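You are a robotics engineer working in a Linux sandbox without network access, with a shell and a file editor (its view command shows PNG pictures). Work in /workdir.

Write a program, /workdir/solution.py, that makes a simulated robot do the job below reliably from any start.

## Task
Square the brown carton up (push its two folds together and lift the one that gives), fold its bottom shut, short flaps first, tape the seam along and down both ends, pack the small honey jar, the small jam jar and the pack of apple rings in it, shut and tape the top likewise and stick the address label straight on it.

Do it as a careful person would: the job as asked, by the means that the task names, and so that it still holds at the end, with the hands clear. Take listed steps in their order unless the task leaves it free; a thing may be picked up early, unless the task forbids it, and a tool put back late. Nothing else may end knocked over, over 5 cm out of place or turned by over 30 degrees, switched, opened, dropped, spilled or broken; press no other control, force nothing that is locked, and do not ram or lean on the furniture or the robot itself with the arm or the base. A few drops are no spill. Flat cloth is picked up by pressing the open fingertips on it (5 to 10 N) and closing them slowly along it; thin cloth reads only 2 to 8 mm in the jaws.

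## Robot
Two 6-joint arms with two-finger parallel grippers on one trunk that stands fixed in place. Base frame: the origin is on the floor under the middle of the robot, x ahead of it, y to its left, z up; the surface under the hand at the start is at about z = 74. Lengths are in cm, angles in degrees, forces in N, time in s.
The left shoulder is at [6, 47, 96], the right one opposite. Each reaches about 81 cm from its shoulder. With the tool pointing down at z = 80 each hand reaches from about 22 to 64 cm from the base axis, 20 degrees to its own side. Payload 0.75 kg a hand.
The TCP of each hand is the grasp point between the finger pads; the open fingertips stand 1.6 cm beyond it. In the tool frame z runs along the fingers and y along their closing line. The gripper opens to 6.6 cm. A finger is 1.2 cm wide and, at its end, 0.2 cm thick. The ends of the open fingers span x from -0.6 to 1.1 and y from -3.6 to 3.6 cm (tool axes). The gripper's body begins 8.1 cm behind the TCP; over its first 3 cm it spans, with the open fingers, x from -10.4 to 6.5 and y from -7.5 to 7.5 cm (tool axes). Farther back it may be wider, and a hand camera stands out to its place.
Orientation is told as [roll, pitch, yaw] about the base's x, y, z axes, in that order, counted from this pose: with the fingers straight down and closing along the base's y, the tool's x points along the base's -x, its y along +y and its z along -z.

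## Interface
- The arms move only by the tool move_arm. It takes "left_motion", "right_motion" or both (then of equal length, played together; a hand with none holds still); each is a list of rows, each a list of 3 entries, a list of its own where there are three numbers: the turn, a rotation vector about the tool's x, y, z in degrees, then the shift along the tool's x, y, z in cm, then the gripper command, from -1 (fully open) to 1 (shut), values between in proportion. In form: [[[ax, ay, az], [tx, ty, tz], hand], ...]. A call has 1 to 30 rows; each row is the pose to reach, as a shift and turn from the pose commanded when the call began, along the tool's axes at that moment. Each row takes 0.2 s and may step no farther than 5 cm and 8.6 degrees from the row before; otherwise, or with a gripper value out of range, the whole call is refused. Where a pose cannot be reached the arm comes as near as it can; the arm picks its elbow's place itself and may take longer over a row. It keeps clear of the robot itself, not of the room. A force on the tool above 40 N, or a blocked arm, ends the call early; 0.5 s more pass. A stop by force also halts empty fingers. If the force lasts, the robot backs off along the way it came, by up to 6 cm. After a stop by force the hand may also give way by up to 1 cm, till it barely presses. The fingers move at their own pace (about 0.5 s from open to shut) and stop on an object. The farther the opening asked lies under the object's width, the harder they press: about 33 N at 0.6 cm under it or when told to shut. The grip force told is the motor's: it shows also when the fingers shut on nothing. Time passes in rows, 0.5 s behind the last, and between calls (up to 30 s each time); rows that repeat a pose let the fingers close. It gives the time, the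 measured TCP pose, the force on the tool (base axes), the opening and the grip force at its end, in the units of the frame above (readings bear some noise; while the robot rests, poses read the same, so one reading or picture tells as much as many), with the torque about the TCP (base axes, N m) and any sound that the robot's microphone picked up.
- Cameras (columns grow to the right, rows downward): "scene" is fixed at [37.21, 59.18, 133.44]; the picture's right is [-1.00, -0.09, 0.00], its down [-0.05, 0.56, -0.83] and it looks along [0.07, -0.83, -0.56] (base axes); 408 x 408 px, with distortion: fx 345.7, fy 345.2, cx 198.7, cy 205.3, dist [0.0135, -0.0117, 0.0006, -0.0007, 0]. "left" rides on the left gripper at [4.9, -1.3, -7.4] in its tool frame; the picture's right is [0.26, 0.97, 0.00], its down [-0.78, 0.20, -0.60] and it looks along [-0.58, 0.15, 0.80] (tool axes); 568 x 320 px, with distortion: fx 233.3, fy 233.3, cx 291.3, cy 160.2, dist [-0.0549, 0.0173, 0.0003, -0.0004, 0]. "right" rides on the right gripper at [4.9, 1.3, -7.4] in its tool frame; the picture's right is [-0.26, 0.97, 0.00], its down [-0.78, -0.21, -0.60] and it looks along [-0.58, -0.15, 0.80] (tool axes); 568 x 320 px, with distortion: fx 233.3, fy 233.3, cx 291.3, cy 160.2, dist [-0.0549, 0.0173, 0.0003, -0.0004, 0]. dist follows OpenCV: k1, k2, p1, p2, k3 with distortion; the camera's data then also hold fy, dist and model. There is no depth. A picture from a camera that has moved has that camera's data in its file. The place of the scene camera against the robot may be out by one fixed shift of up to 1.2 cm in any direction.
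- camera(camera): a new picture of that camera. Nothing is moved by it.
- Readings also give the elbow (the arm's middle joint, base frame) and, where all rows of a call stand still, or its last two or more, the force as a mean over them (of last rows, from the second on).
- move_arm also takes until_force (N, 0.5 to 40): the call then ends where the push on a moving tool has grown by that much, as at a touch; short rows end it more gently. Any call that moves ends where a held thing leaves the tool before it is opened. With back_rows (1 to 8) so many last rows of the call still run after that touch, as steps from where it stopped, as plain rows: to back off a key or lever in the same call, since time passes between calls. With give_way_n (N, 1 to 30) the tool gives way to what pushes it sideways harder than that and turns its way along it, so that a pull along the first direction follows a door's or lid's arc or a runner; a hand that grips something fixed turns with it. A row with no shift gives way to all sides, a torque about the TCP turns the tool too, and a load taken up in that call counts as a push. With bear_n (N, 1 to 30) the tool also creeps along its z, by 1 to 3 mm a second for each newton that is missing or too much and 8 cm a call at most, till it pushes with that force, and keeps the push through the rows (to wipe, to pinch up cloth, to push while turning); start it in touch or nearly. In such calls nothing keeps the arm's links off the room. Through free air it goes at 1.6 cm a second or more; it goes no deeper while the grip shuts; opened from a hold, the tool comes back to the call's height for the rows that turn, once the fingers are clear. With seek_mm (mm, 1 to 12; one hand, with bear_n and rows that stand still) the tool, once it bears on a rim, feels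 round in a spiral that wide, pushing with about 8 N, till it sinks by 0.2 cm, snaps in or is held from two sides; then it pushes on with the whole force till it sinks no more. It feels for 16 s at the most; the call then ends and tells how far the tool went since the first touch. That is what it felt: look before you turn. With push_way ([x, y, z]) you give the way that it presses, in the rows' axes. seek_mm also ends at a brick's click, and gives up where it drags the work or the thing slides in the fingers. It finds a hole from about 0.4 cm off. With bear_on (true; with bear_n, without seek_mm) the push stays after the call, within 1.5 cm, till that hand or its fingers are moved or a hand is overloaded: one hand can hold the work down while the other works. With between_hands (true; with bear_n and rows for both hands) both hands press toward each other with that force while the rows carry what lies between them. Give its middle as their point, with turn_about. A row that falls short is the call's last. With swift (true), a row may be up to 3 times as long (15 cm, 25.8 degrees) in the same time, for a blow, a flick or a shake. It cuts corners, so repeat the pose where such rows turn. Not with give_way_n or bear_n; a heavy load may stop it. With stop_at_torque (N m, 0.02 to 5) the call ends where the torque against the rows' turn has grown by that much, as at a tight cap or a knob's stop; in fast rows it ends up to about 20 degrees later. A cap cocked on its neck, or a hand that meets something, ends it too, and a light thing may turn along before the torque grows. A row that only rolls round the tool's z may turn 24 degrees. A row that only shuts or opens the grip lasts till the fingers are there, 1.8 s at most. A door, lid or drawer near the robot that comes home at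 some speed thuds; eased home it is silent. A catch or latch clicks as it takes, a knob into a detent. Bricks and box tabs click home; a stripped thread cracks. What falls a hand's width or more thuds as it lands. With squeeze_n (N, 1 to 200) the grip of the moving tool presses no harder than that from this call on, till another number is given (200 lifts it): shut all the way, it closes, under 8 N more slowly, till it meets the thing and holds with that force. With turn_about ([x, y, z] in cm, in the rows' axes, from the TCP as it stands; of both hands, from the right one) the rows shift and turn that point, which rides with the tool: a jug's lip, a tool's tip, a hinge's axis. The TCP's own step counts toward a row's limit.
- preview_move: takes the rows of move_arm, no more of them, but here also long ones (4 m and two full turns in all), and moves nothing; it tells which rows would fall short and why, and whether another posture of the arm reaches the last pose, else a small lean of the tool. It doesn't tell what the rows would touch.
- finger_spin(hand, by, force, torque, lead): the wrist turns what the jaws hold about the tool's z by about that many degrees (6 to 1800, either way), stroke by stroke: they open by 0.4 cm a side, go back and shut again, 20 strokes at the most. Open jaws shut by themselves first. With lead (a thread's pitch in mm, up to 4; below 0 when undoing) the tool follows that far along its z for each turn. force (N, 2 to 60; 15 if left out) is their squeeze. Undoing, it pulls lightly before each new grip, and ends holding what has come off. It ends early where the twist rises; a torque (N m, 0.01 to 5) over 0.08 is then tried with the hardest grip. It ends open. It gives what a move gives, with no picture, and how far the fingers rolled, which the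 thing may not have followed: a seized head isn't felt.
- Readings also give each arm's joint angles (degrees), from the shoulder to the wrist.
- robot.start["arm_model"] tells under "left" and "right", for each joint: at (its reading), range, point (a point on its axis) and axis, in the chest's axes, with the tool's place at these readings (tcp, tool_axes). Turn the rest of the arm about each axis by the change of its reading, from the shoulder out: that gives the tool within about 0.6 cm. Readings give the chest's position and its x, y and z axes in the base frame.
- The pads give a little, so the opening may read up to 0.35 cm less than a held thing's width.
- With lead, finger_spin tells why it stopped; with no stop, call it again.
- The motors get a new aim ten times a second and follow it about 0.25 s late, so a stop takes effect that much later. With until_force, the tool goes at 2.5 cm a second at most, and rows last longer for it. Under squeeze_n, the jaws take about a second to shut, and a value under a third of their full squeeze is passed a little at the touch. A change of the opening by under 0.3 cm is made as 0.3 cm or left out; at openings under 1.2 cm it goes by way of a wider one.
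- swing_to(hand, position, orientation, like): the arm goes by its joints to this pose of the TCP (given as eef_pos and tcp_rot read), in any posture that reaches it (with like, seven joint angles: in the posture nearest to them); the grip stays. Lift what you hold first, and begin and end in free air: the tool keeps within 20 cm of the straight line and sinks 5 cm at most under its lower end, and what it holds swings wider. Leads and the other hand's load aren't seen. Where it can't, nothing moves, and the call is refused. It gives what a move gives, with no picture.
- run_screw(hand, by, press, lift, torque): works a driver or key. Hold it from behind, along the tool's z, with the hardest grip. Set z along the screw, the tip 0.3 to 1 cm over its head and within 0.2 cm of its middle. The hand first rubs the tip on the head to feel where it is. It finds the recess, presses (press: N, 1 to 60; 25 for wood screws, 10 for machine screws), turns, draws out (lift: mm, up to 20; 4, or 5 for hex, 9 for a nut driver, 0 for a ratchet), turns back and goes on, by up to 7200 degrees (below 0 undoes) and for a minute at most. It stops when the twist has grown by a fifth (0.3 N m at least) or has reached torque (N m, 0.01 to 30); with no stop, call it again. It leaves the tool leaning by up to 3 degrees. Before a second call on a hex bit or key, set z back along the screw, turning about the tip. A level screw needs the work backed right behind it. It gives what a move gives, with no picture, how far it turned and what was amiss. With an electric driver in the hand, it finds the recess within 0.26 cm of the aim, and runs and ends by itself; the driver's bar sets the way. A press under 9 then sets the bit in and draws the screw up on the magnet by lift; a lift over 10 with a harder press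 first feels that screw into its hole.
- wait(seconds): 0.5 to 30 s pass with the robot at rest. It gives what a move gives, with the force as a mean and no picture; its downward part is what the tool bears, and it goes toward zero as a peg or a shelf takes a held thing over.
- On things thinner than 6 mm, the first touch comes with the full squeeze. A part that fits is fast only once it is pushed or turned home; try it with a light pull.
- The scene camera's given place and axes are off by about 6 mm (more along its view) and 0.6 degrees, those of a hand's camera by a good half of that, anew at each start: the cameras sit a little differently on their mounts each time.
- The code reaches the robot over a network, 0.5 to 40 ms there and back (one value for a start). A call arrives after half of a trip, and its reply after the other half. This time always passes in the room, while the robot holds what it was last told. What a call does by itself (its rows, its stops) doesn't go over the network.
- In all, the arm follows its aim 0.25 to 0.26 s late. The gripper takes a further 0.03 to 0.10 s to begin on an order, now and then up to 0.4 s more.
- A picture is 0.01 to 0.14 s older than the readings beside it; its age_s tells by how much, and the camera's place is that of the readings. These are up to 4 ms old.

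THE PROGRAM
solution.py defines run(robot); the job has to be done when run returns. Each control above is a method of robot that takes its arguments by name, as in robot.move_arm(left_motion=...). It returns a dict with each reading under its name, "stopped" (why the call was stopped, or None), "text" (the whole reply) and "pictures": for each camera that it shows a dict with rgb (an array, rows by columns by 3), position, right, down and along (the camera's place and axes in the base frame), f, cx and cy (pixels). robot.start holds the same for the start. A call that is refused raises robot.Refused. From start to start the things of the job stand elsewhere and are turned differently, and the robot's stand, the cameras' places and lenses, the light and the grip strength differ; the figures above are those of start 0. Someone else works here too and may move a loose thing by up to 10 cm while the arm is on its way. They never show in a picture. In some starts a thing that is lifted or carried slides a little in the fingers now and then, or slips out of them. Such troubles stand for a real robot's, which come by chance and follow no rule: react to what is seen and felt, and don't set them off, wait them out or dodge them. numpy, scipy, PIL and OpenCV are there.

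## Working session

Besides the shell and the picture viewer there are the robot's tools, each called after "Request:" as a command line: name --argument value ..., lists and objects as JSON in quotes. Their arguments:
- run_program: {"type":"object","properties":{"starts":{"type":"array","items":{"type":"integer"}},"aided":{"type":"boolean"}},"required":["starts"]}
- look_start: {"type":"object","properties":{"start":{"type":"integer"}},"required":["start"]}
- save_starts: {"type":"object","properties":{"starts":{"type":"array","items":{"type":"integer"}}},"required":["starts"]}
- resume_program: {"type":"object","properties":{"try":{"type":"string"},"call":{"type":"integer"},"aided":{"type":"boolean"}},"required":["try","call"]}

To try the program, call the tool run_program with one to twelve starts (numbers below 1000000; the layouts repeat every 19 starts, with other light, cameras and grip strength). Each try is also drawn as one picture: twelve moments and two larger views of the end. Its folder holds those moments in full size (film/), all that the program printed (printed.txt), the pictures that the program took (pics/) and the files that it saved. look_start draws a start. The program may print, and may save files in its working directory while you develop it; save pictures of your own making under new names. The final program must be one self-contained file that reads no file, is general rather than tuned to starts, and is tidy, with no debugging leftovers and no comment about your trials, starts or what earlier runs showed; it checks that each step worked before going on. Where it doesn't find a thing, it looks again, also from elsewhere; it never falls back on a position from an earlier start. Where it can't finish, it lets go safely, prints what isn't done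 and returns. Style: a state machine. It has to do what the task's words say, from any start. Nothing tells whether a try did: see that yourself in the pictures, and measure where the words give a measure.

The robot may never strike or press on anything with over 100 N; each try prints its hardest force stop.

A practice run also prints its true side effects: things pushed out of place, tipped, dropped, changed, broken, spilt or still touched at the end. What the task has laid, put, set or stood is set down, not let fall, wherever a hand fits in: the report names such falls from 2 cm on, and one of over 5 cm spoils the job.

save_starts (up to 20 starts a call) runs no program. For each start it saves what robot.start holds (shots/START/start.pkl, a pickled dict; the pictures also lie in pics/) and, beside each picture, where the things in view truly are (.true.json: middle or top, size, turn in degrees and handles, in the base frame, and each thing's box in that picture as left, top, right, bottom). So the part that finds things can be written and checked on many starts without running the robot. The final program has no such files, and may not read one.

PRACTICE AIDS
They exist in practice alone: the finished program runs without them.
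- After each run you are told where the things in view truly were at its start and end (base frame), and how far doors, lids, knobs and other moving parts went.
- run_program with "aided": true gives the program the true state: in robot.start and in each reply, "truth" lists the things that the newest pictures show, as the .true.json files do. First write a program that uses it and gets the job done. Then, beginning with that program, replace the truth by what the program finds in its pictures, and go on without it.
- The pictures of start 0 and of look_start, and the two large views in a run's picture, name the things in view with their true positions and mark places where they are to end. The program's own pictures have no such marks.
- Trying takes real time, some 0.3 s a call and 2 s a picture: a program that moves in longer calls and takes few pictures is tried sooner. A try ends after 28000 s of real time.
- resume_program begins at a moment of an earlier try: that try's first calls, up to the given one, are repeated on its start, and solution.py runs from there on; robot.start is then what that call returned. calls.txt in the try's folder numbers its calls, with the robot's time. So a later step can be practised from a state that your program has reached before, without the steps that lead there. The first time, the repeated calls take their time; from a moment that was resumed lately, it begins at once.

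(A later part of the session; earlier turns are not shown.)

View /workdir/view/a.png

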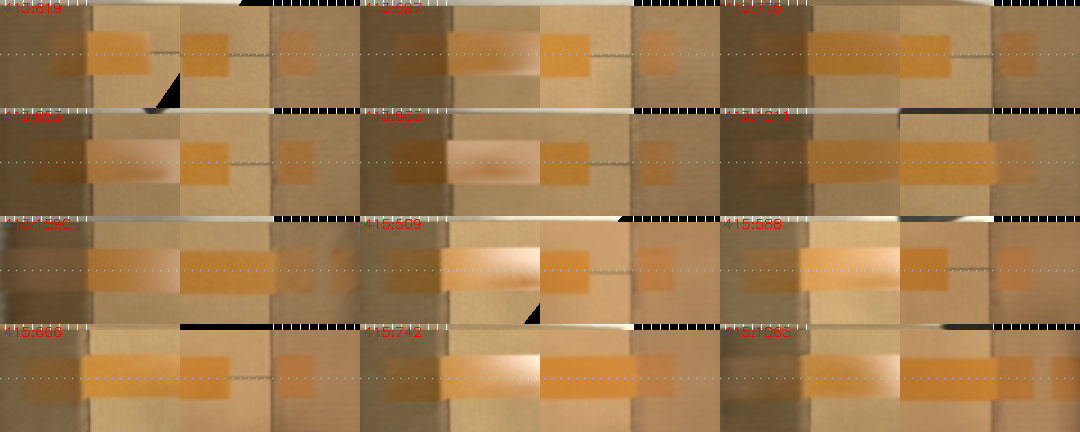

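```bash
cd /workdir; head -c 1500 runs/087_start415/calls.txt; echo; wc runs/087_start415/calls.txt; cat dev/strk.py; cat dev/src/b_robot.py
```

```text
1 0.0 s camera
2 1.5 s swing_to
3 2.9 s swing_to
4 4.3 s swing_to
5 5.6 s swing_to
6 5.6 s camera
7 6.7 s wait
8 6.7 s camera
9 7.7 s wait
10 7.7 s camera
11 10.2 s swing_to
12 11.7 s swing_to
13 12.7 s wait
14 12.7 s camera
15 14.0 s swing_to
16 15.0 s wait
17 15.0 s camera
18 16.6 s swing_to
19 17.7 s wait
20 17.7 s camera
21 19.4 s swing_to
22 20.4 s wait
23 20.4 s camera
24 21.7 s swing_to
25 22.7 s wait
26 22.8 s camera
27 24.2 s swing_to
28 25.3 s wait
29 25.3 s camera
30 27.1 s swing_to
31 28.1 s wait
32 28.1 s camera
33 29.8 s swing_to
34 30.8 s wait
35 30.8 s camera
36 33.1 s swing_to
37 35.3 s swing_to
38 38.4 s swing_to
39 39.4 s wait
40 39.4 s camera
41 41.0 s swing_to
42 42.0 s wait
43 42.0 s camera
44 43.3 s swing_to
45 44.6 s swing_to
46 45.7 s wait
47 45.7 s camera
48 47.1 s swing_to
49 48.4 s swing_to
50 49.5 s wait
51 49.5 s camera
52 51.4 s swing_to
53 53.4 s swing_to
54 54.4 s wait
55 54.4 s camera
56 56.0 s swing_to
57 57.0 s wait
58 57.0 s camera
59 58.6 s swing_to
60 60.1 s swing_to
61 61.1 s wait
62 61.1 s camera
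63 62.8 s swing_to
64 64.4 s swing_to
65 65.4 s wait
66 65.4 s camera
67 68.1 s swing_to
68 68.1 s camera
69 70.3 s camera
70 72.6 s swing_to
71 74.7 s swing_to
72 75.7 s wait
73 75.8 s camera
74 77.7 s swing_to
75 79.6 s swing_to
76 80.6 s wait
77 80.6 s camera
78 81.9 s swing_to
79 83.1 s swing_to
80 84.1 s wait
81 84.1 s camera
82 86.4 s swing_to
83 88.7 s swing_to
84 89.7 s wait
85 89.7 s camera
86 94.2 s swing_to
87 94.2 s camera
88 96.0 
 1101  4404 22193 runs/087_start415/calls.txt
import sys,re,glob
run=sys.argv[1]; part=sys.argv[2]
for d in sorted(glob.glob(f'runs/{run}_start*')):
    if len(sys.argv)>3 and d.split('start')[1] not in sys.argv[3:]: continue
    cur=[]
    for l in open(d+'/full.txt'):
        m=re.match(r'\s+g\((.*?)\) is\((.*?)\) t(\S+) F\((.*?)\) gap(\S+) TRUE\((.*?)\) t(\S+) box\((.*?)\) ?(\S*)',l)
        if m:
            cur.append(([float(x) for x in m[1].split()],[float(x) for x in m[2].split()],[float(x) for x in m[6].split()],float(m[3]),float(m[7]),m[9],[float(x) for x in m[8].split()]))
        elif 'check_tape>assess' in l:
            c=l.split('(')[1].split(')')[0].split()
            if part=='far':
                s=[x for x in cur if 9<x[0][0]<14]
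                print(d.split('start')[1].rjust(4),' '.join(c[-2:]).rjust(5),'|',' | '.join(f"{x[2][0]:.1f}{x[1][0]-x[2][0]:+.1f},{x[2][2]:.1f}{x[5]}" for x in s))
            else:
                s=[x for x in cur if x[0][0]<-9][:8]
                print(d.split('start')[1].rjust(4),' '.join(c[:2]).rjust(5),'|',' | '.join(f"{x[2][0]:.1f},{x[2][2]:.1f}({x[1][2]-x[2][2]:+.1f}){x[5]}" for x in s))
            cur=[]
# ---------------------------------------------------------------- the robot

OPEN = 6.6
TIP = 1.6  # the fingertips' place beyond the TCP
DOWN = np.diag([-1.0, 1, -1])


class Trouble(Exception):
    """A step did not turn out as it should."""


class Stopped(Trouble):
    """A move was cut short."""


def tip(point, R):
    """The tool pose that puts the middle between the fingertips at a point."""
    return pose(point - R[:, 2] * TIP, R)


@functools.lru_cache(None)
def hand_points(gap=OPEN):
    """Points on the outside of the fingers, their rail, the camera, the housing and the wrist."""
    points = [grid([-2.3, 2.3], np.linspace(-7.5, 7.5, 9), [-8.1, -11]), grid([4.3, 6.6], [-2.6, 0, 2.6], [-7.7, -10.2]),
              grid([-3.5, 3.5], [-3, 3], [-13, -16, -20])]
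    points += [grid([x], [-3, 0, 3], [z]) for x, z in ((-7, -12.5), (-8.7, -11.5), (-10.4, -10.5), (-13, -13), (-12, -15.5))]
    for back in (0, 1, 2, 3, 4.5, 6, 7.4):
        points.append(grid(vec(-1, 0, 1) * (0.6 + 0.324 * back), vec(-1, 1) * (gap / 2 + 0.2 + 0.306 * back), [TIP - back]))
    return np.vstack(points)


def clearance(points, solids):
    """The least distance from the points to the solids, each a pose, half sizes and a radius around them."""
    places, halves, radii = (np.array(column) for column in zip(*solids))
    x, y, z = (abs(places[:, :3, i] @ points.T - (places[:, :3, i] * places[:, :3, 3]).sum(1)[:, None]) - halves[:, i, None] for i in range(3))
    inside = np.minimum(np.maximum(np.maximum(x, y), z), 0)
    return ((np.sqrt(sum(np.maximum(beyond, 0) ** 2 for beyond in (x, y, z))) + inside).min(1) - radii).min()


class Arm:
    """One arm: its kinematics, what its readings are off by and what it was last told."""

    UPPER, FORE, HAND, BEND = 30.585, 30.0, 19.972, 11.225
    FLANGE = ry(-90) @ DOWN
    LOW, HIGH = vec(-175, -104, 2, -175, -105, -175), vec(175, 70, 172, 175, 126, 175)
    SAG = vec(0, -1.03, -0.33, 0, 0, 0)  # by how much a command has to lead a joint: against weight,
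    PLAY = vec(0.17, 1.0, 0.45, 0.28, 0.3, 0.22)  # against friction,
    STIFFNESS = vec(2.9, 4.3, 3.6, 1.15, 1.8, 0.38)  # and against a load (N m per degree)

    def __init__(self, hand, reply):
        self.hand = hand
        self.shoulder = vec(6, 47 if hand == "left" else -47, 96)
        self.base = pose(self.shoulder)
        self.signs = vec(-1, 1, 1, -1, 1, -1) if hand == "left" else np.ones(6)
        self.offset = np.zeros(6)
        self.trend = np.zeros(6)
        self.jaws = OPEN
        self.read(reply)
        self.rest()

    def read(self, reply):
        turn = Rotation.from_euler("xyz", reply[f"{self.hand}_tcp_rot"], degrees=True).as_matrix()
        self.told = pose(reply[f"{self.hand}_eef_pos"], turn @ DOWN)
        self.reading = self.refined(self.told, np.delete(reply[f"{self.hand}_joint angles"], 2) * self.signs)
        self.gap = reply[f"{self.hand}_finger_gap"]

    def refined(self, told, reading):
        q = self.solve(self.base @ shifted(told, -self.shoulder), reading)
        return reading if abs(q - reading).max() > 3 else q

    def as_told(self, reading):
        """The tool pose that the robot itself reckons from these joint readings."""
        return self.chain(reading, pose(self.shoulder))[0]

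    def rest(self):
        """Note that the arm is commanded to where it is."""
        self.command, self.goal, self.load = self.told, self.tool, np.zeros(6)

    def settle(self):
        """Stay right here from now on, without leading the joints against their friction."""
        self.goal, self.trend = self.tool, np.zeros(6)

    @property
    def q(self):
        return self.reading + self.offset

    @property
    def tool(self):
        return self.forward(self.q)

    def chain(self, q, base=None):
        """The tool's pose, a point on each joint's axis, and these axes."""
        base = self.base if base is None else base
        waist = base[:3, :3] @ rz(q[0])
        elbow = base[:3, 3] + waist @ ry(q[1] + self.BEND) @ Z * self.UPPER
        fore = waist @ ry(q[1] + q[2] - 90)
        wrist = elbow + fore[:, 0] * self.FORE
        rolled = fore @ rx(q[3])
        bent = rolled @ ry(q[4])
        R = bent @ rx(q[5]) @ self.FLANGE
        return (pose(wrist + R[:, 2] * self.HAND, R), np.array([base[:3, 3]] * 2 + [elbow] + [wrist] * 3),
                np.array([waist[:, 2], waist[:, 1], waist[:, 1], fore[:, 0], rolled[:, 1], bent[:, 0]]))

    def forward(self, q):
        return self.chain(q)[0]

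    def solve(self, M, near=None):
        """Joint angles for a tool pose; with near, those of the nearer wrist posture. Out of reach, the elbow overshoots."""
        M = inverse(self.base) @ M
        d = M[:3, 3] - M[:3, 2] * self.HAND
        length = np.linalg.norm(d)
        span = min(max(length, 5), self.UPPER + self.FORE - 0.02)
        dip = np.degrees(np.arccos(d[2] / length))
        a, b = np.degrees(np.arccos([(m * m + span * span - n * n) / (2 * m * span)
                                     for m, n in ((self.UPPER, self.FORE), (self.FORE, self.UPPER))]))
        W = (rz(heading(d)) @ ry(dip + b - 90)).T @ M[:3, :3] @ self.FLANGE.T
        wrist = np.degrees([np.arctan2(W[1, 0], -W[2, 0]), np.arccos(min(max(W[0, 0], -1), 1)), np.arctan2(W[0, 1], W[0, 2])])
        q = vec(heading(d), dip - a - self.BEND, a + b + self.BEND - 4 * abs(length - span), *wrist)
        if near is None:
            return q
        return min((near + wrap(option - near) for option in (q, self.flipped(q))), key=lambda o: abs(o - near).sum())

    @staticmethod
    def flipped(q):
        return wrap(q * vec(1, 1, 1, 1, -1, 1) + vec(0, 0, 0, 180, 0, 180))

    def margin(self, q):
        """Degrees left to the nearest joint limit or to the stretched elbow."""
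        return min((q - self.offset - self.LOW).min(), (self.HIGH - q + self.offset).min(), q[2] - 22)

    def slack(self, M):
        """Degrees by which a pose lies within reach and away from the straight wrist."""
        q = self.solve(M)
        return min(self.margin(q * (1, 1, 1, 0, 1, 0)), q[4] - 6)

    def reach(self, M, near):
        """Joint angles within the limits for a tool pose; where need be, the tool leans about its fingertips."""
        q = self.solve(M, near)
        if self.margin(q) >= 1:
            return q

        def miss(q):
            N = self.forward(q)
            return np.r_[apply(N, Z * TIP) - apply(M, Z * TIP), to_rotvec(N[:3, :3].T @ M[:3, :3]) / 25]

        low, high = np.maximum(self.LOW + self.offset, vec(-999, -999, 22, -999, -999, -999)) + 1, self.HIGH + self.offset - 1
        best = least_squares(miss, np.clip(q, low + 0.01, high - 0.01), bounds=(low, high), xtol=1e-4)
        if np.linalg.norm(best.fun) > 1.3:
            raise Trouble(f"the {self.hand} hand does not reach {M[:3, 3].round()}")
        return best.x

    def posture(self, way):
        """The joint angles at the start of a way from which all of it is best followed."""
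        first = self.solve(way[0])
        poses = [blend(A, B, s) for A, B in zip(way, way[1:]) for s in np.linspace(0, 1, int(distance(A, B)[1] / 25) + 3)[1:]]
        options = []
        for start in (first, self.flipped(first)):
            joints = list(itertools.accumulate(poses, lambda q, M: self.solve(M, q), initial=start))
            least = min(self.margin(np.r_[0, 0, 90, q[3:]]) for q in joints)
            options.append((100 * min(least, 5) + 10 * min(least, 30) - abs(start - self.q).sum(), start))
        return self.reach(way[0], max(options, key=lambda option: option[0])[1])

    def between(self, A, B, near=None):
        """Evenly spaced joint angles from pose A to pose B, in those wrist postures that lie closest together."""
        a, b = self.solve(A, near), self.solve(B)
        pairs = itertools.product([a, self.flipped(a)] if near is None else [a], [b, self.flipped(b)])
        a, b = min(pairs, key=lambda pair: abs(pair[1] - pair[0]).sum() - 50 * sum(min(self.margin(q), 0) for q in pair))
        a, b = self.reach(A, a), self.reach(B, b)
        return np.linspace(a, b, int(abs(b - a).max() / 10) + 3)

    def glide_way(self, A, B):
        return [self.forward(q) for q in self.between(A, B)]

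    def body(self, q, gap=OPEN):
        """Points on the hand and along the forearm."""
        M, joints, _ = self.chain(q)
        fore = np.linspace(joints[3], joints[2], 6)
        return np.vstack([apply(M, hand_points(gap)), fore - 3.5 * Z, fore + 3 * Y, fore - 3 * Y])

    def commands(self, targets):
        """The poses to command so that the tool gets to each target's pose and exerts its load there."""
        q, trend, out = self.q, self.trend, []
        for M, load, _ in targets:
            new = self.reach(M, q)
            moving = abs(new - q) > 0.06
            trend, q = np.where(moving, np.sign(new - q), trend), np.where(moving, new, q)
            _, joints, axes = self.chain(new)
            torque = np.cross(axes, M[:3, 3] - joints) @ load[:3] / 100 + axes @ load[3:]
            lead = new - self.offset + self.SAG + self.PLAY * trend + torque / self.STIFFNESS
            out.append((self.as_told(np.clip(lead, self.LOW + 0.1, self.HIGH - 0.1)), trend))
        return out

    def stations(self, poses, loads, jaws):
        """A way as a list of (pose, load, opening) that begins with the present one; None keeps a value."""
        poses = np.reshape(self.goal if poses is None else poses, (-1, 4, 4))
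        loads = np.atleast_2d(self.load if loads is None else np.asarray(loads, float))
        loads = np.pad(loads, ((0, 0), (0, 6 - loads.shape[1])))
        openings = np.atleast_1d(self.jaws if jaws is None else jaws)
        first = (self.goal, self.load, self.jaws if len(openings) > 1 else openings[0])
        return [first] + [tuple(v[min(i, len(v) - 1)] for v in (poses, loads, openings)) for i in range(len(poses))]


class Rig:
    """Moves both arms by true tool poses and by the forces that the tools are to exert."""

    def __init__(self, robot):
        self.robot = robot
        self.arms = {hand: Arm(hand, robot.start) for hand in HANDS}
        self.heard = []

    def call(self, control, **arguments):
        try:
            reply = getattr(self.robot, control)(**arguments)
        except self.robot.Refused as refusal:
            raise Trouble(f"{control} was refused: {refusal}") from refusal
        for arm in self.arms.values():
            arm.read(reply)
        for line in reply["text"].splitlines():
            if line.startswith("heard:"):
                self.heard += [sound.strip() for sound in line[6:].split(",")]
        return reply

    def wait(self, seconds):
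        self.call("wait", seconds=seconds)

    def swing(self, hand, q, splits=3):
        """Go to a posture by the joints; a swing that is refused is made in halves."""
        arm = self.arms[hand]
        M = arm.as_told(q - arm.offset)
        turn = Rotation.from_matrix(M[:3, :3] @ DOWN).as_euler("xyz", degrees=True)
        try:
            reply = self.call("swing_to", hand=hand, position=M[:3, 3].tolist(), orientation=turn.tolist(),
                              like=np.insert((q - arm.offset) * arm.signs, 2, 0).tolist())
        except Trouble:
            if not splits:
                raise
            self.swing(hand, (arm.q + q) / 2, splits - 1)
            return self.swing(hand, q, splits - 1)
        arm.command, arm.goal, arm.load = M, arm.forward(q), np.zeros(6)
        if reply["stopped"]:
            arm.rest()
            raise Stopped(reply["stopped"])

    def go(self, hand, poses=None, force=None, jaws=None, **options):
        self.move({hand: (poses, force, jaws)}, **options)

    def glide(self, hand, M, **options):
        """Carry something to a pose so that the joints turn evenly. Rows cannot pass the straight wrist, a swing can."""
        arm = self.arms[hand]
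        joints = arm.between(arm.goal, M, arm.q)
        straight = [i for i, q in enumerate(joints[:-1]) if abs(q[4]) < 14]
        if straight:
            self.go(hand, [arm.forward(q) for q in joints[:max(straight[0], 1)]], turn=8, **options)
            joints = joints[straight[-1] + 1:]
            self.swing(hand, joints[0])
        self.go(hand, [arm.forward(q) for q in joints], turn=8, **options)

    def move(self, ways, step=2.5, turn=6.0, hold=0, insist=False, **options):
        """Play a way (poses, loads, openings) for one hand or for each, in rows of at most step and turn.

        With insist it goes on after a few stops, as the joints' friction alone can cause them.
        """
        stations = {hand: self.arms[hand].stations(*way) for hand, way in ways.items()}
        count = max(map(len, stations.values()))
        stations = {hand: way + way[-1:] * (count - len(way)) for hand, way in stations.items()}
        targets = {hand: [] for hand in ways}
        for i in range(1, count):
            pairs = {hand: way[i - 1:i + 1] for hand, way in stations.items()}
            rows = max(np.max(vec(*distance(a[0], b[0]), np.linalg.norm(b[1] - a[1]), 1) / (step, turn, 2, 1)) for a, b in pairs.values())
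            for hand, (a, b) in pairs.items():
                targets[hand] += [(blend(a[0], b[0], s), a[1] + (b[1] - a[1]) * s, a[2] + (b[2] - a[2]) * s)
                                  for s in np.linspace(0, 1, int(rows + 0.999) + 1)[1:]]
        targets = {hand: way + way[-1:] * hold for hand, way in targets.items()}
        for _ in range(6):
            done = self.play(targets, insist, options)
            if done is None:
                return
            targets = {hand: way[done:] for hand, way in targets.items()}
        raise Stopped("the move is cut short again and again")

    def play(self, targets, insist, options):
        """Send the targets as rows. Returns None, or the target to go on from after a harmless stop."""
        commands = {hand: self.arms[hand].commands(way) for hand, way in targets.items()}
        last, rows = {hand: self.arms[hand].command for hand in targets}, []
        for i in range(len(next(iter(targets.values())))):
            parts = max(np.max(vec(*distance(last[hand], commands[hand][i][0])) / (4.9, 8.4)) for hand in targets)
            for s in np.linspace(0, 1, int(parts) + 2)[1:]:
                rows.append((i, {hand: blend(last[hand], commands[hand][i][0], s) for hand in targets}))
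            last = rows[-1][1]
        for first in range(0, len(rows), 30):
            batch, motions = rows[first:first + 30], {}
            for hand in targets:
                steps = [(inverse(self.arms[hand].command) @ poses[hand], targets[hand][i][2]) for i, poses in batch]
                motions[f"{hand}_motion"] = [[to_rotvec(D[:3, :3]).tolist(), D[:3, 3].tolist(), float(1 - 2 * np.clip(jaws / OPEN, 0, 1))]
                                             for D, jaws in steps]
            reply = self.call("move_arm", **motions, **options)
            cut = reply["stopped"] or next((line for line in reply["text"].splitlines() if "hand out of reach" in line), None)
            row = re.search(r"stopped in row (\d+)", cut or "")
            i, poses = batch[min(int(row[1]), len(batch)) - 1 if row else -1]
            for hand in targets:
                arm = self.arms[hand]
                (arm.goal, arm.load, arm.jaws), arm.command, arm.trend = targets[hand][i], poses[hand], commands[hand][i][1]
                if cut:
                    arm.rest()
            empty = cut and all(targets[hand][i][2] > 0.5 for hand in targets if f"({hand} hand)" in cut)
            if cut and (empty if "left the tool" in cut else insist):
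                return i
            if cut:
                raise Stopped(cut)
        return None

    def free(self, hand, joints, solids, gap=OPEN):
        """The least clearance from the solids while the joints go straight from each posture to the next."""
        arm = self.arms[hand]
        between = [q for a, b in zip(joints, joints[1:]) for q in np.linspace(a, b, int(abs((b - a) * (3, 3, 2, 1, 1, 0.7)).max() / 9) + 2)]
        return min(clearance(arm.body(q, gap), solids) for q in between)

    def travel(self, hand, way, solids):
        """Swing through free air to the first pose of a way, in the posture that suits all of it."""
        arm = self.arms[hand]
        goal = arm.posture(way)
        inward = [vec(0, 0, 0), vec(0, 0, 8), vec(-3, 0, 16), vec(-6, arm.shoulder[1] / 5, 22), vec(-10, arm.shoulder[1] / 2.5, 25)]
        ends = [[q for q in (arm.solve(shifted(arm.forward(end), d), end) for d in inward) if arm.margin(q) > 0] or [end] for end in (arm.q, goal)]
        needed = min(3.0, *(clearance(arm.body(q), solids) - 0.3 for q in (arm.q, goal)))
        best = None
        for i, j in sorted(itertools.product(*(range(len(e)) for e in ends)), key=lambda pair: (max(pair), sum(pair))):
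            joints = [arm.q, ends[0][i], ends[1][j], goal]
            room = self.free(hand, joints, solids)
            if best is None or room > best[0]:
                best = room, joints
            if room >= needed:
                break
        for a, b in zip(best[1], best[1][1:]):
            if abs(b - a).max() > 0.01:
                for q in np.linspace(a, b, int(abs((b - a) * (1.5, 1.5, 1.5, 1, 1, 0.4)).max() / 75) + 2)[1:]:
                    self.swing(hand, q)
```

```bash
cd /workdir; cat dev/picsheet.py; ls runs/087_start423/; ls runs/087_start423/pics | grep png | tr '\n' ' ' | sed 's/.png//g; s/_scene/s/g; s/_left/l/g; s/_right/r/g'; echo; awk '{printf "%s:%s:%s ", $1,$2,substr($4,1,2)}' runs/087_start423/calls.txt | cut -c1-12000 | tr ' ' '\n' | sed -n '440,720p' | tr '\n' ' '
```

```text
"""picsheet.py RUN_startS cols scale n1 n2 ... : contact sheet from the pics/ folder -> view/a.png"""
import sys,glob,cv2,numpy as np
run,c,s=sys.argv[1],int(sys.argv[2]),float(sys.argv[3]); ims=[]
for n in sys.argv[4:]:
    r=run
    if ':' in n: r,n=n.split(':'); r=run.split('_')[0]+'_start'+r
    f=sorted(glob.glob('/workdir/runs/%s/pics/%03d_*.png'%(r,int(n))))[0]
    im=cv2.resize(cv2.imread(f),None,fx=s,fy=s,interpolation=cv2.INTER_AREA if s<1 else cv2.INTER_CUBIC); cv2.putText(im,r[9:]+':'+n,(3,14),0,.5,(0,0,255),1); ims.append(im)
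H=max(i.shape[0] for i in ims); W=max(i.shape[1] for i in ims)
ims=[np.pad(i,((0,H-i.shape[0]),(0,W-i.shape[1]),(0,0))) for i in ims]; ims+=[ims[0]*0]*(-len(ims)%c)
cv2.imwrite('/workdir/view/a.png',np.vstack([np.hstack(ims[i:i+c]) for i in range(0,len(ims),c)]))
calls.txt
film
film.png
pics
printed.txt
solution.py
000l 000r 000s 001s 005s 007l 009r 014l 017l 021l 024l 028l 031l 035l 038l 046r 049r 054r 060r 064r 072r 078r 082r 085s 086s 092r 098r 104r 111r 116s 119l 124l 127l 132l 137s 139l 141r 143s 145l 150s 152l 154s 156l 158s 160l 164s 166l 168r 170s 172l 176s 178l 180s 182l 184s 186l 189s 191l 193r 195s 197l 201s 203l 205s 207l 209s 211l 214s 216l 218r 220s 222l 226s 228l 230s 232l 234s 236l 239s 241l 243r 248s 255s 257s 262s 275s 277l 279r 284s 286l 300s 302l 304r 307s 309l 320s 322l 324r 327s 329l 340s 342l 344r 347s 349l 364s 366l 368r 371s 373l 384s 386l 388r 391s 393r 397s 399r 401s 403r 419s 421l 423r 424s 428r 432r 435r 438r 441r 445r 449r 450s 454r 457r 461r 464r 467s 469l 471r 472s 477r 480r 483r 486r 490r 493r 496r 497s 501r 504r 507r 511r 513s 515l 517r 518s 523r 526r 529r 534r 537r 540r 543r 544s 546s 548l 550r 551s 555r 558r 561r 564r 567r 570r 573r 574s 578r 581r 584r 587r 590s 592l 594r 595s 599r 602r 605r 608r 611r 614r 618r 619s 621s 623l 625r 626s 630r 633r 636r 639r 642r 645r 648r 649s 653r 657r 660r 665r 669s 671l 673r 674s 680r 683r 686r 690r 694r 698r 701r 702s 706r 709r 712r 715r 719s 721l 723r 724s 729r 732r 735r 740r 743r 746r 749r 750s 755r 758r 763r 766r 769s 771l 773r 774s 778r 782r 786r 789r 792r 795r 798r 799s 803r 806r 810r 813r 815s 817l 819r 820s 824r 827r 830r 833r 836r 839r 842r 843s 847r 850r 853r 856r 859s 861l 863r 864s 869r 872r 875r 878r 883r 886r 889r 890s 893r 896r 899r 902r 
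440:634.9:wa 441:634.9:ca 442:636.0:wa 443:636.0:ca 444:636.2:ca 445:638.2:sw 446:640.1:sw 447:642.0:sw 448:643.0:wa 449:643.0:ca 450:644.2:sw 451:645.2:wa 452:645.2:ca 453:646.7:sw 454:647.7:wa 455:647.8:ca 456:649.2:sw 457:650.3:wa 458:650.3:ca 459:652.4:sw 460:654.5:sw 461:655.6:wa 462:655.6:ca 463:657.6:sw 464:658.6:wa 465:658.6:ca 466:659.9:sw 467:660.9:wa 468:660.9:ca 469:683.4:ca 470:686.1:sw 471:688.6:sw 472:689.7:wa 473:689.7:ca 474:691.3:sw 475:692.3:wa 476:692.3:ca 477:694.4:sw 478:695.4:wa 479:695.4:ca 480:697.5:sw 481:699.6:sw 482:700.6:wa 483:700.6:ca 484:706.1:sw 485:706.1:ca 486:707.1:wa 487:707.2:ca 488:708.2:wa 489:708.3:ca 490:708.5:ca 491:710.5:sw 492:712.3:sw 493:714.2:sw 494:715.2:wa 495:715.3:ca 496:716.8:sw 497:717.8:wa 498:717.8:ca 499:719.4:sw 500:720.4:wa 501:720.4:ca 502:722.2:sw 503:723.9:sw 504:725.6:sw 505:726.7:wa 506:726.7:ca 507:728.1:sw 508:729.1:wa 509:729.1:ca 510:730.8:sw 511:731.9:wa 512:731.9:ca 513:733.2:sw 514:734.3:wa 515:734.3:ca 516:756.2:ca 517:759.2:sw 518:759.2:ca 519:760.3:wa 520:760.3:ca 521:761.4:wa 522:761.4:ca 523:761.6:ca 524:763.9:sw 525:766.1:sw 526:767.1:wa 527:767.1:ca 528:768.5:sw 529:769.6:wa 530:769.6:ca 531:771.2:sw 532:772.3:wa 533:772.3:ca 534:773.6:sw 535:774.6:wa 536:774.7:ca 537:777.6:sw 538:778.6:wa 539:778.6:ca 540:780.0:sw 541:781.0:wa 542:781.1:ca 543:782.5:sw 544:783.6:wa 545:783.6:ca 546:806.9:ca 547:809.0:sw 548:811.0:sw 549:812.0:wa 550:812.0:ca 551:812.8:sw 552:813.8:wa 553:813.8:ca 554:814.6:sw 555:815.6:wa 556:815.6:ca 557:816.4:sw 558:817.5:wa 559:817.5:ca 560:823.1:sw 561:825.2:sw 562:825.2:ca 563:826.3:wa 564:826.3:ca 565:827.3:wa 566:827.4:ca 567:827.5:ca 568:829.7:sw 569:831.7:sw 570:832.8:wa 571:832.8:ca 572:834.3:sw 573:835.3:wa 574:835.4:ca 575:836.7:sw 576:837.7:wa 577:837.7:ca 578:839.3:sw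 579:840.3:wa 580:840.3:ca 581:842.1:sw 582:843.1:wa 583:843.1:ca 584:844.7:sw 585:845.7:wa 586:845.7:ca 587:847.0:sw 588:848.3:sw 589:849.3:wa 590:849.4:ca 591:871.7:ca 592:874.4:sw 593:874.4:ca 594:875.5:wa 595:875.5:ca 596:876.5:wa 597:876.6:ca 598:876.8:ca 599:879.1:sw 600:881.4:sw 601:882.5:wa 602:882.5:ca 603:884.2:sw 604:885.2:wa 605:885.2:ca 606:886.6:sw 607:887.6:wa 608:887.6:ca 609:889.4:sw 610:890.5:wa 611:890.5:ca 612:892.6:sw 613:893.6:wa 614:893.6:ca 615:895.1:sw 616:896.1:wa 617:896.1:ca 618:897.8:sw 619:898.8:wa 620:898.8:ca 621:922.3:ca 622:925.0:sw 623:927.6:sw 624:928.7:wa 625:928.7:ca 626:930.0:sw 627:931.2:sw 628:932.3:wa 629:932.3:ca 630:934.3:sw 631:935.4:wa 632:935.4:ca 633:937.2:sw 634:939.0:sw 635:940.8:sw 636:941.8:wa 637:941.9:ca 638:947.0:sw 639:949.1:sw 640:951.1:sw 641:951.1:ca 642:952.2:wa 643:952.2:ca 644:953.2:wa 645:953.3:ca 646:953.5:ca 647:955.0:sw 648:956.4:sw 649:958.4:sw 650:959.4:wa 651:959.5:ca 652:960.8:sw 653:961.8:wa 654:961.8:ca 655:963.2:sw 656:964.2:wa 657:964.2:ca 658:966.4:sw 659:968.5:sw 660:969.5:wa 661:969.6:ca 662:971.0:sw 663:972.3:sw 664:973.4:wa 665:973.4:ca 666:974.7:sw 667:975.9:sw 668:976.9:wa 669:977.0:ca 670:979.3:sw 671:980.3:wa 672:980.3:ca 673:1002.0:ca 674:1004.0:sw 675:1005.8:sw 676:1006.8:wa 677:1006.8:ca 678:1008.4:sw 679:1009.4:wa 680:1009.5:ca 681:1010.2:sw 682:1011.3:wa 683:1011.3:ca 684:1012.1:sw 685:1013.1:wa 686:1013.1:ca 687:1018.4:sw 688:1020.2:sw 689:1022.0:sw 690:1022.0:ca 691:1023.1:wa 692:1023.1:ca 693:1024.1:wa 694:1024.2:ca 695:1024.3:ca 696:1026.3:sw 697:1028.3:sw 698:1030.2:sw 699:1031.2:wa 700:1031.2:ca 701:1032.5:sw 702:1033.5:wa 703:1033.5:ca 704:1034.9:sw 705:1035.9:wa 706:1035.9:ca 707:1037.8:sw 708:1039.6:sw 709:1041.4:sw 710:1042.5:wa 711:1042.5:ca 712:1043.9:sw 713:1045.0:wa 714:1045.0:ca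 715:1048.0:sw 716:1049.1:wa 717:1049.1:ca 718:1050.5:sw 719:1051.5:wa 720:1051.5:ca 
```

View /workdir/runs/087_start423/film.png

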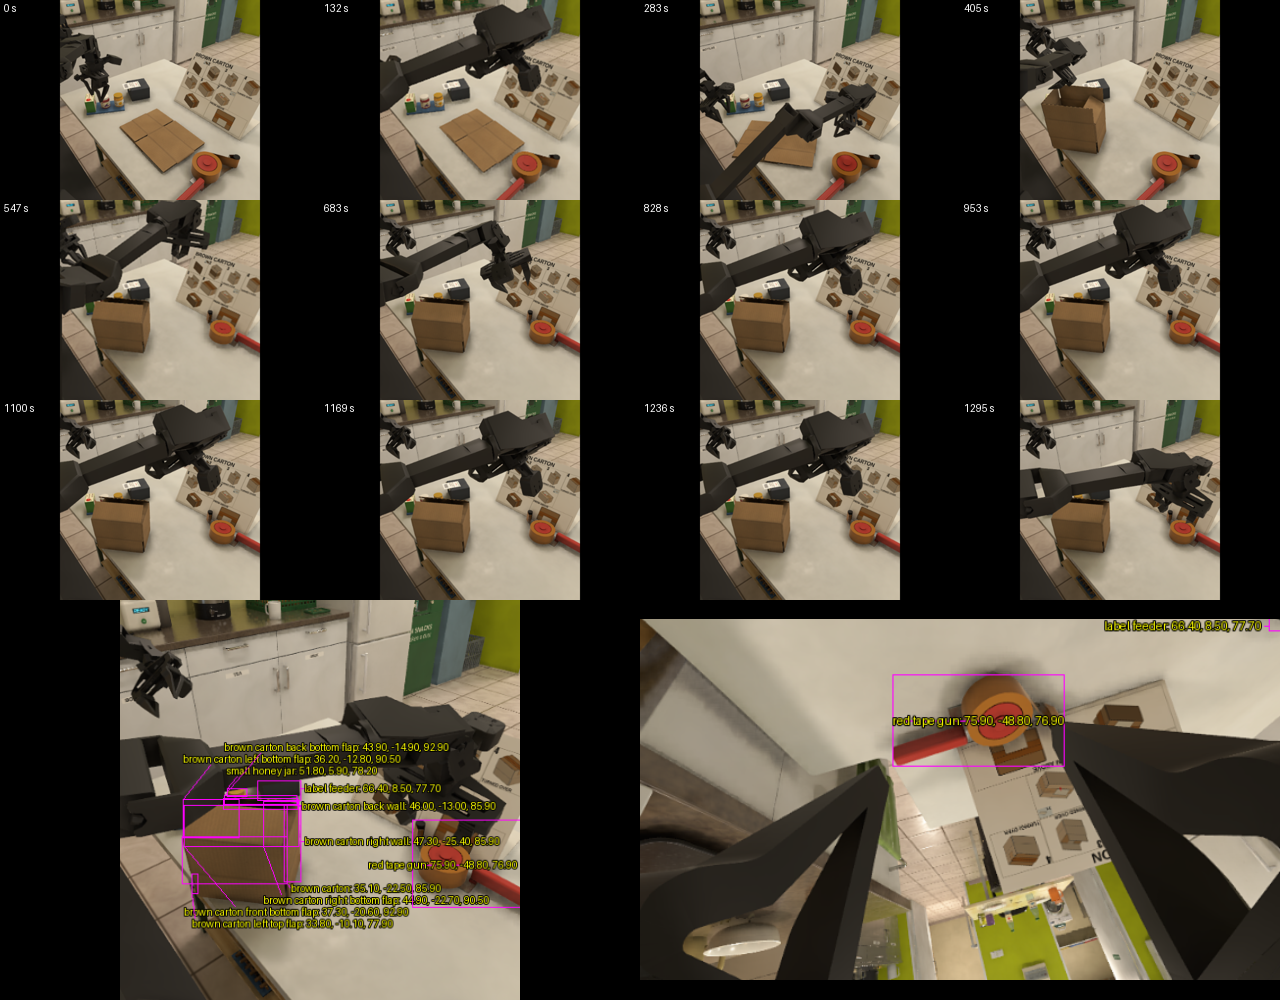

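```bash
cd /workdir; awk '{printf "%s:%s:%s ", $1,$2,substr($4,1,2)}' runs/087_start423/calls.txt | tr ' ' '\n' | sed -n '340,402p' | tr '\n' ' '; python3 dev/picsheet.py 087_start423 3 0.75 391 397 401 393 399 403 419 421 423
```

```text
340:469.1:ca 341:470.1:wa 342:470.2:ca 343:472.6:sw 344:474.6:sw 345:474.7:ca 346:475.7:wa 347:475.7:ca 348:477.2:mo 349:478.5:mo 350:485.1:mo 351:488.0:mo 352:492.6:wa 353:496.1:mo 354:498.1:sw 355:500.2:sw 356:501.1:mo 357:501.2:ca 358:502.2:wa 359:502.2:ca 360:503.3:wa 361:503.3:ca 362:505.2:sw 363:506.7:sw 364:506.8:ca 365:507.8:wa 366:507.8:ca 367:509.1:mo 368:510.4:mo 369:513.6:mo 370:513.6:ca 371:514.6:wa 372:514.7:ca 373:516.8:sw 374:516.8:ca 375:517.9:wa 376:517.9:ca 377:519.9:mo 378:521.8:mo 379:527.8:mo 380:529.3:mo 381:531.3:mo 382:537.8:mo 383:541.0:mo 384:542.2:mo 385:546.6:mo 386:548.1:sw 387:549.7:sw 388:550.6:mo 389:552.7:sw 390:553.6:mo 391:553.7:ca 392:554.7:wa 393:554.8:ca 394:555.8:wa 395:555.8:ca 396:556.1:ca 397:558.5:sw 398:560.8:sw 399:561.8:wa 400:561.8:ca 401:563.1:sw 402:564.4:sw 
```

View /workdir/view/a.png

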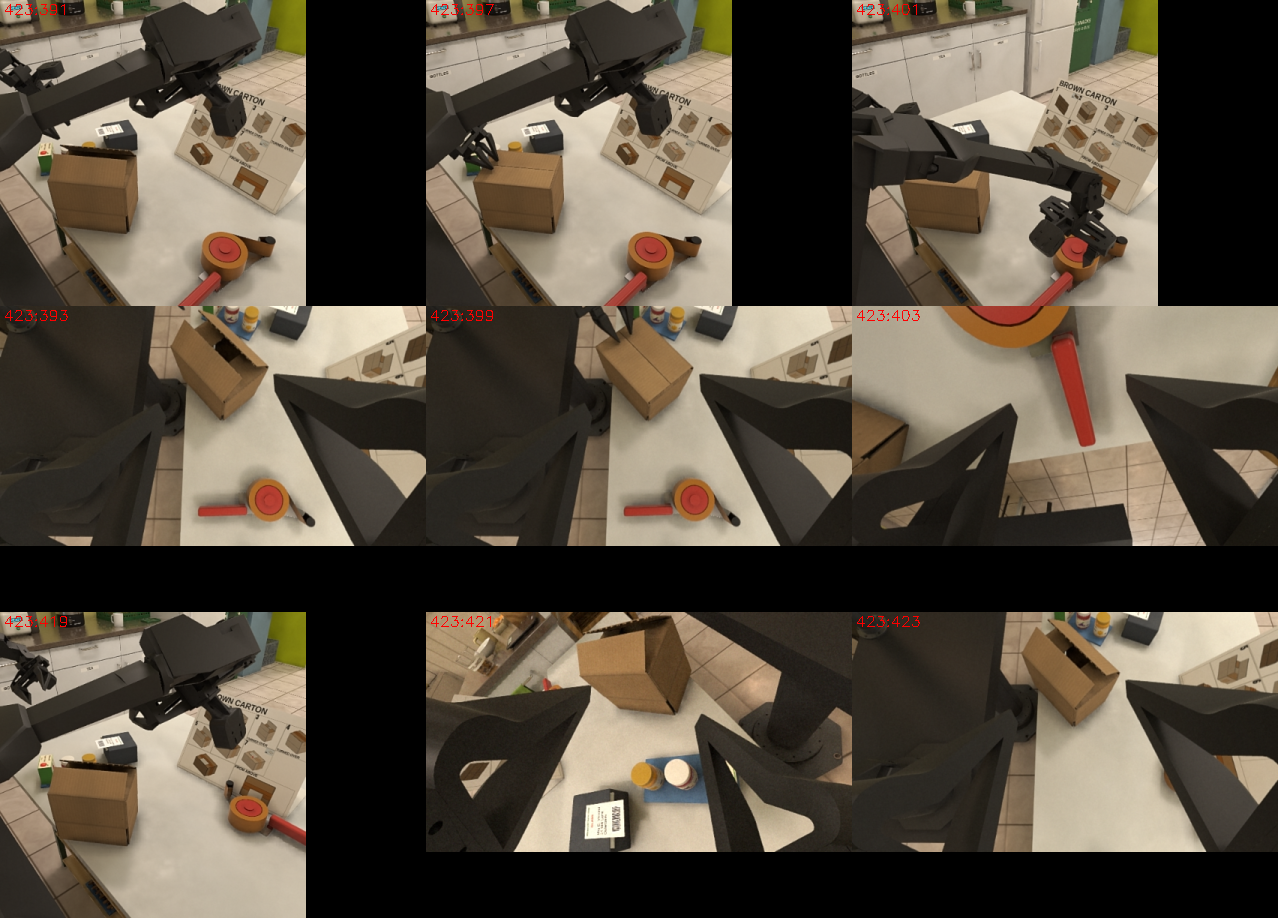

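```bash
cd /workdir; ls runs/087_start429/pics | grep png | sed 's/.png//g; s/_scene/s/g; s/_left/l/g; s/_right/r/g' | sort -n | awk '$1+0>600' | tr '\n' ' '; cat dev/src/d_things.py
```

```text
604s 606l 620r 624r 627r 631r 635s 639l 643l 646l 649l 653l 656l 660l 661s 666l 670l 673l 676l 682s 684l 700r 704r 707r 710r 713s 716l 719l 722l 726l 730l 733l 736l 737s 741l 745l 749l 753l 756s 758l 760r 764r 767r 770r 774r 776s 780l 784l 788l 792l 796l 799l 803l 804s 808l 812l 816l 820l 823s 825l 827r 831r 835r 838r 841r 844s 847l 851l 854l 857l 861l 865l 869l 870s 874l 878l 881l 884l 887s 889l 891r 895r 899r 903r 907r 910s 914l 917l 921l 926l 930l 934l 937l 938s 942l 945l 949l 953l 956s 958l 960r 964r 967r 970r 974r 977s 980l 984l 988l 991l 995l 999l 1003l 1004s 1008l 1012l 1016l 1019l 1022s 1024l 1026r 1030r 1033r 1037r 1041r 1043s 1046l 1049l 1052l 1055l 1058l 1062l 1065l 1066s 1070l 1074l 1077l 1081l 1084s 1086l 1088r 1092r 1096r 1100r 1104r 1107s 1110l 1113l 1116l 1120l 1123l 1126l 1129l 1130s 1134l 1138l 1142l 1146l 1149s 1151l 1153r 1157r 1160r 1163r 1166r 1168s 1171l 1175l 1179l 1183l 1187l 1190l 1194l 1195s 1199l 1203l 1207l 1211l 1214s 1216l 1218r # ---------------------------------------------------------------- the things

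CARD = 0.35
FLAP = 7.15
HINGE = (4.8, 4.42)  # height of the long and of the short flaps' creases over the middle of the walls


def carton_parts():
    parts = []
    for i in range(4):
        half = (10.0, 7.0)[i % 2]
        parts.append(block((-half, half), (-HINGE[i % 2], HINGE[i % 2]), (-CARD, 0), "card", 0.8))
        parts += [block((-half + (0.05, 0.39)[i % 2], half - (0.05, 0.39)[i % 2]), (0, FLAP), (-CARD / 2, CARD / 2), "card", 0.8)] * 2
    return parts


CARTON = carton_parts()


def carton_places(M, corner, upper, lower):
    """Poses of the walls and flaps. M lies in the middle of the tube with y along it, corner is the
    angle between the walls, upper and lower are the angles of the flaps toward +y and -y."""
    c, s = cos(corner), sin(corner)
    places = []
    walls = [((-7 * c, 0, -7 * s), 0), ((10, 0, 0), corner), ((7 * c, 0, 7 * s), 180), ((-10, 0, 0), 180 + corner)]
    for i, (middle, turn) in enumerate(walls):
        wall = M @ pose(middle, ry(-turn))
        places += [wall, wall @ pose((0, HINGE[i % 2], -CARD / 2), rx(upper[i])),
                   wall @ pose((0, -HINGE[i % 2], -CARD / 2), rz(180) @ rx(lower[i]))]
    return places


def lying_carton(place):
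    """The carton on its front wall, from x, y and yaw of its middle when flat, and the angle of its corners."""
    corner = place[3] if len(place) > 3 else 2
    M = planar(*place[:3]) @ pose((7 * cos(corner) - 7, 0, CARD + 7 * sin(corner)))
    return carton_places(M, corner, [0] * 4, [0] * 4)


RIM_ON_FLAPS, RIM_ON_BOTTOM = TABLE + 16.75, TABLE + 9.9
FAR_LONG, FAR_SHORT, NEAR_LONG, NEAR_SHORT = 5, 6, 7, 8  # the upper flaps at +w, +u, -w and -u
LONGS, SHORTS = [FAR_LONG, NEAR_LONG], [FAR_SHORT, NEAR_SHORT]


def on_bottom(place):
    return len(place) > 4 and place[3] < RIM_ON_BOTTOM + 3


def standing_carton(place):
    """The upright carton, from x, y, yaw and height of its rim, its corners' angle and its upper flaps' angles."""
    M = planar(*place[:4]) @ pose((0, 0, -HINGE[0]), rx(90))
    return carton_places(M, place[4], place[5:], [90 * on_bottom(place)] * 4)


def carton_model(place):
    return standing_carton(place) if len(place) > 4 else lying_carton(place)


def carton_points(places):
    return np.vstack([apply(M, part.points[::3]) for part, M in zip(CARTON, places)])


def carton_panels(places):
    """A block for each wall and flap, thickened on the outside."""
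    return [(M @ pose(part.points.mean(0) - 1.5 * Z), np.ptp(part.points, axis=0) / 2 + 1.5 * Z, 0) for part, M in zip(CARTON, places)]


def carton_solid(places):
    """A block around the whole carton."""
    points = apply(inverse(places[0]), carton_points(places))
    return places[0] @ pose((points.min(0) + points.max(0)) / 2), np.ptp(points, axis=0) / 2, 0


class Thing:
    """A rigid thing on the table. Its place is x, y, yaw and the height of its foot."""

    def __init__(self, name, parts, solids, yaws, zone, quality, foot=TABLE, lie=np.eye(4)):
        self.name, self.parts, self.shapes, self.yaws, self.zone, self.foot = name, parts, solids, yaws, zone, foot
        self.quality = quality  # that a find must have to be believed
        self.lie = lie  # how it is turned over

    def model(self, place):
        return [planar(*np.r_[place, self.foot][:4]) @ self.lie] * len(self.parts)

    def solids(self, place):
        return [(self.model(place)[0] @ pose(middle), vec(*half), radius) for middle, half, radius in self.shapes]

    def likely_places(self, zone, pictures, more):
        return search(self.parts, self.model, zone, self.yaws, pictures, 3 + more)


class Toppled(Thing):
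    """A thing that has fallen over. It may lie anywhere, so it is sought by its strong colours alone, and at more places."""

    def __init__(self, thing, parts, lie):
        super().__init__(thing.name, parts, thing.shapes, range(-180, 180, 30), WHOLE_TABLE, max(thing.quality, 25), lie=lie)

    def likely_places(self, zone, pictures, more):
        return search([part for part in self.parts if part.colour != "pale"], self.model, zone, self.yaws, pictures, 16 + more)


LEFT_ZONE, RIGHT_ZONE, WHOLE_TABLE = ((25, 66), (-10, 32)), ((33, 64), (-60, -28)), ((22, 74), (-78, 42))
JAR_SOLID = [((0, 0, 2.4), (0, 0, 2.4), 2.5), ((0, 0, 3.4), (1.8, 1.8, 3.4), 0)]

GUN = Thing("tape gun",
            [drum(3.4, 0.85, 5.4, (0.5, 5.3), "orange"), drum(3.4, 0.85, 3.7, (0.5, 5.45), "red"),
             block((-15.35, -2.6), (-2.77, -0.67), (1.4, 4.4), "red")],
            [((3.4, 0.85, 2.9), (2.2, 5.4, 2.9), 0), ((3.4, 0.85, 2.9), (5.4, 2.2, 2.9), 0), ((3.4, 0.85, 2.9), (4.2, 4.2, 2.9), 0),
             ((11.2, -3.6, 2.9), (4.2, 2.7, 2.9), 0), ((-9.3, -1.72, 2.2), (6.1, 1.2, 2.2), 0)],
            range(-50, 51, 10), RIGHT_ZONE, 100)
GUN_PLATE = Prism([(-3.9, -3.5), (14.2, -5.8), (14.6, -4.9), (6.7, 2.1), (-3.9, 2.1)], 0, 0.4, "hidden")
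FALLEN_GUNS = GUN_ON_PLATE, GUN_ON_ROLL, GUN_ON_EDGE = [
    Thing(GUN.name, GUN.parts + [GUN_PLATE], GUN.shapes, range(-180, 180, 20), WHOLE_TABLE, 70, lie=pose(height * Z, R) @ pose(-2.9 * Z))
    for height, R in ((2.9, np.eye(3)), (2.7, ry(-3.7) @ rx(180)), (5.6, ry(-23.5) @ rx(-90)))]
HONEY = Thing("honey jar", [drum(0, 0, 2.35, (5.5, 6.8), "yellow"), drum(0, 0, 2.45, (0, 5.2), "hidden")],
              JAR_SOLID, [0], LEFT_ZONE, 12, TABLE + 0.8)
JAM = Thing("jam jar", [drum(0, 0, 2.38, (5.5, 6.8), "pale"), drum(0, 0, 2.4, (4.1, 5.2), "red"), drum(0, 0, 2.45, (0, 4.1), "hidden")],
            JAR_SOLID, [0], LEFT_ZONE, 20, TABLE + 0.8)
PACK = Thing("pack of apple rings",
             [block((-3.95, 3.95), (-2.25, 2.25), (0, 7), "cream", 0.4), drum(2.26, -0.47, 1.13, (6.5, 7.01), "red")]
             + [block(ends, (-2.24, 2.24), (0, 6.99), "green", 0.4) for ends in ((-4, -3.9), (3.9, 4))],
             [((0, 0, 3.5), (4, 2.25, 3.5), 0)], range(-180, 180, 20), LEFT_ZONE, 110, TABLE + 0.8)
JAR_LABEL, JAR_ON_SIDE = drum(0, 0, 2.45, (0.95, 4.5), "hidden"), pose((-3.4, 0, 2.45), ry(90))
TOPPLED = {
    HONEY: Toppled(HONEY, [drum(0, 0, 2.35, ends, "yellow") for ends in ((0.1, 0.95), (4.5, 6.8))] + [JAR_LABEL], JAR_ON_SIDE),
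    JAM: Toppled(JAM, [drum(0, 0, 2.4, ends, "red") for ends in ((0.1, 0.95), (4.5, 5.6))] + [JAR_LABEL, drum(0, 0, 2.38, (5.6, 6.8), "pale")], JAR_ON_SIDE),
    PACK: Toppled(PACK, PACK.parts[:1] + PACK.parts[2:], pose((0, 3.5, 2.25), rx(90)))}
BOARD = Thing("board", [block((-5, 5), (-10, 10), (0, 0.8), "blue"), block((-2.5, 2.5), (-9.6, 9.6), (0.8, 7.6), "hidden")],
              [((0, 0, 0.4), (5, 10, 0.4), 0)], range(-90, 90, 10), LEFT_ZONE, 45)
FEEDER = Thing("label feeder", [block((-3.2, 3.2), (-4.8, 4.8), (7.45, 7.5), "paper", 0.4), block((-6, 6), (-1.6, 9.4), (0, 7.2), "slate")],
               [((0, 3.5, 3.75), (6, 5.9, 3.75), 0), ((0, 0, 7.4), (3.2, 4.8, 0.2), 0)], range(-140, -39, 10), LEFT_ZONE, 70)
LABEL = [block((-4.8, 4.8), (-3.2, 3.2), (0, 0.05), "paper", 0.4)]
GOODS = (HONEY, JAM, PACK)
THINGS = (GUN, FEEDER, BOARD) + GOODS
```

View /workdir/runs/087_start429/film.png

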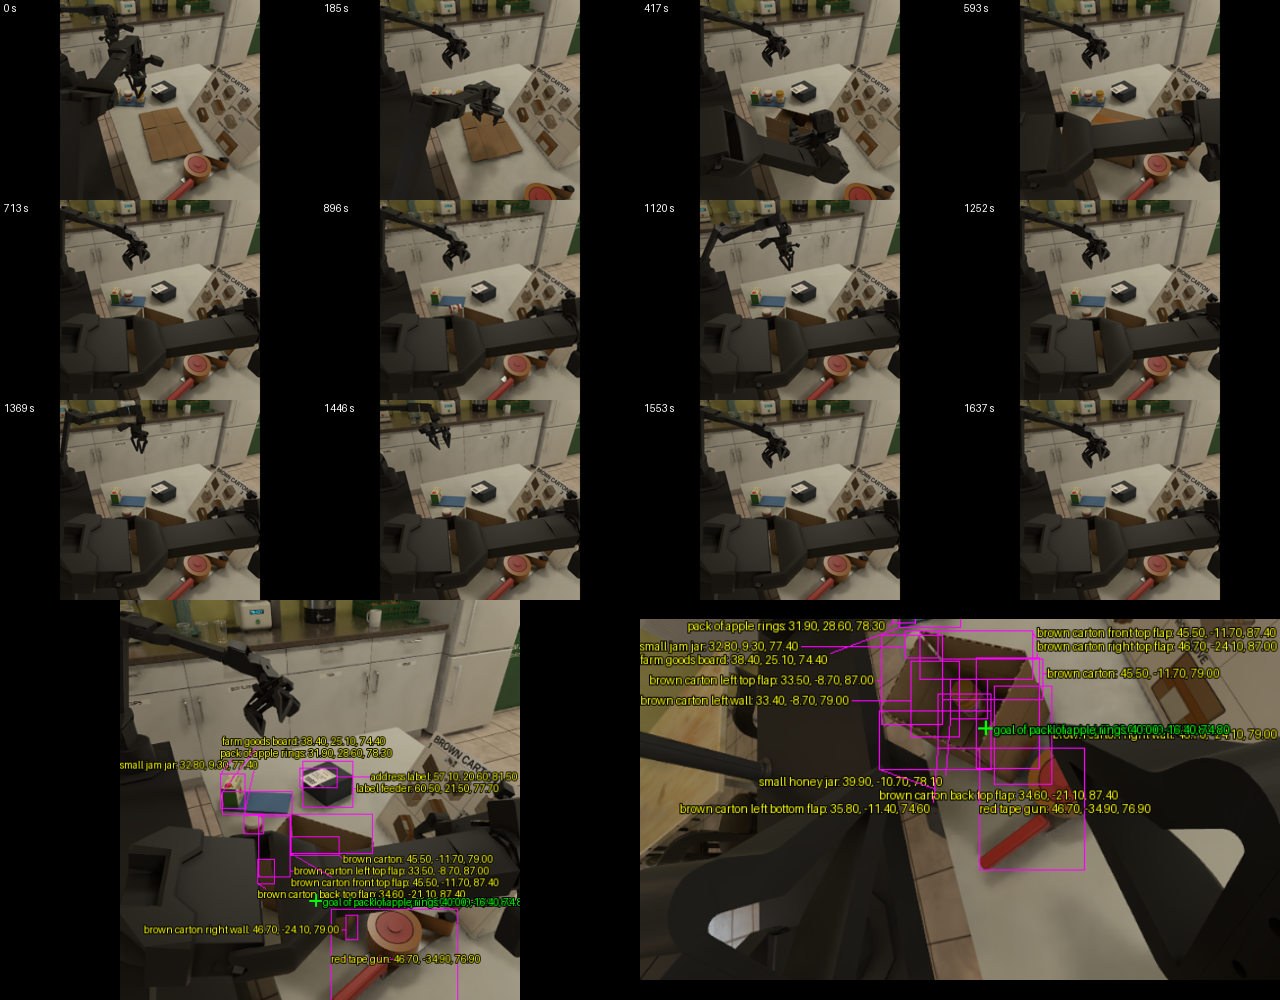

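```bash
cd /workdir; python3 dev/picsheet.py 087_start429 3 0.85 716 722 730 741 745 749 753 808 812
```

```text
(no output)
```

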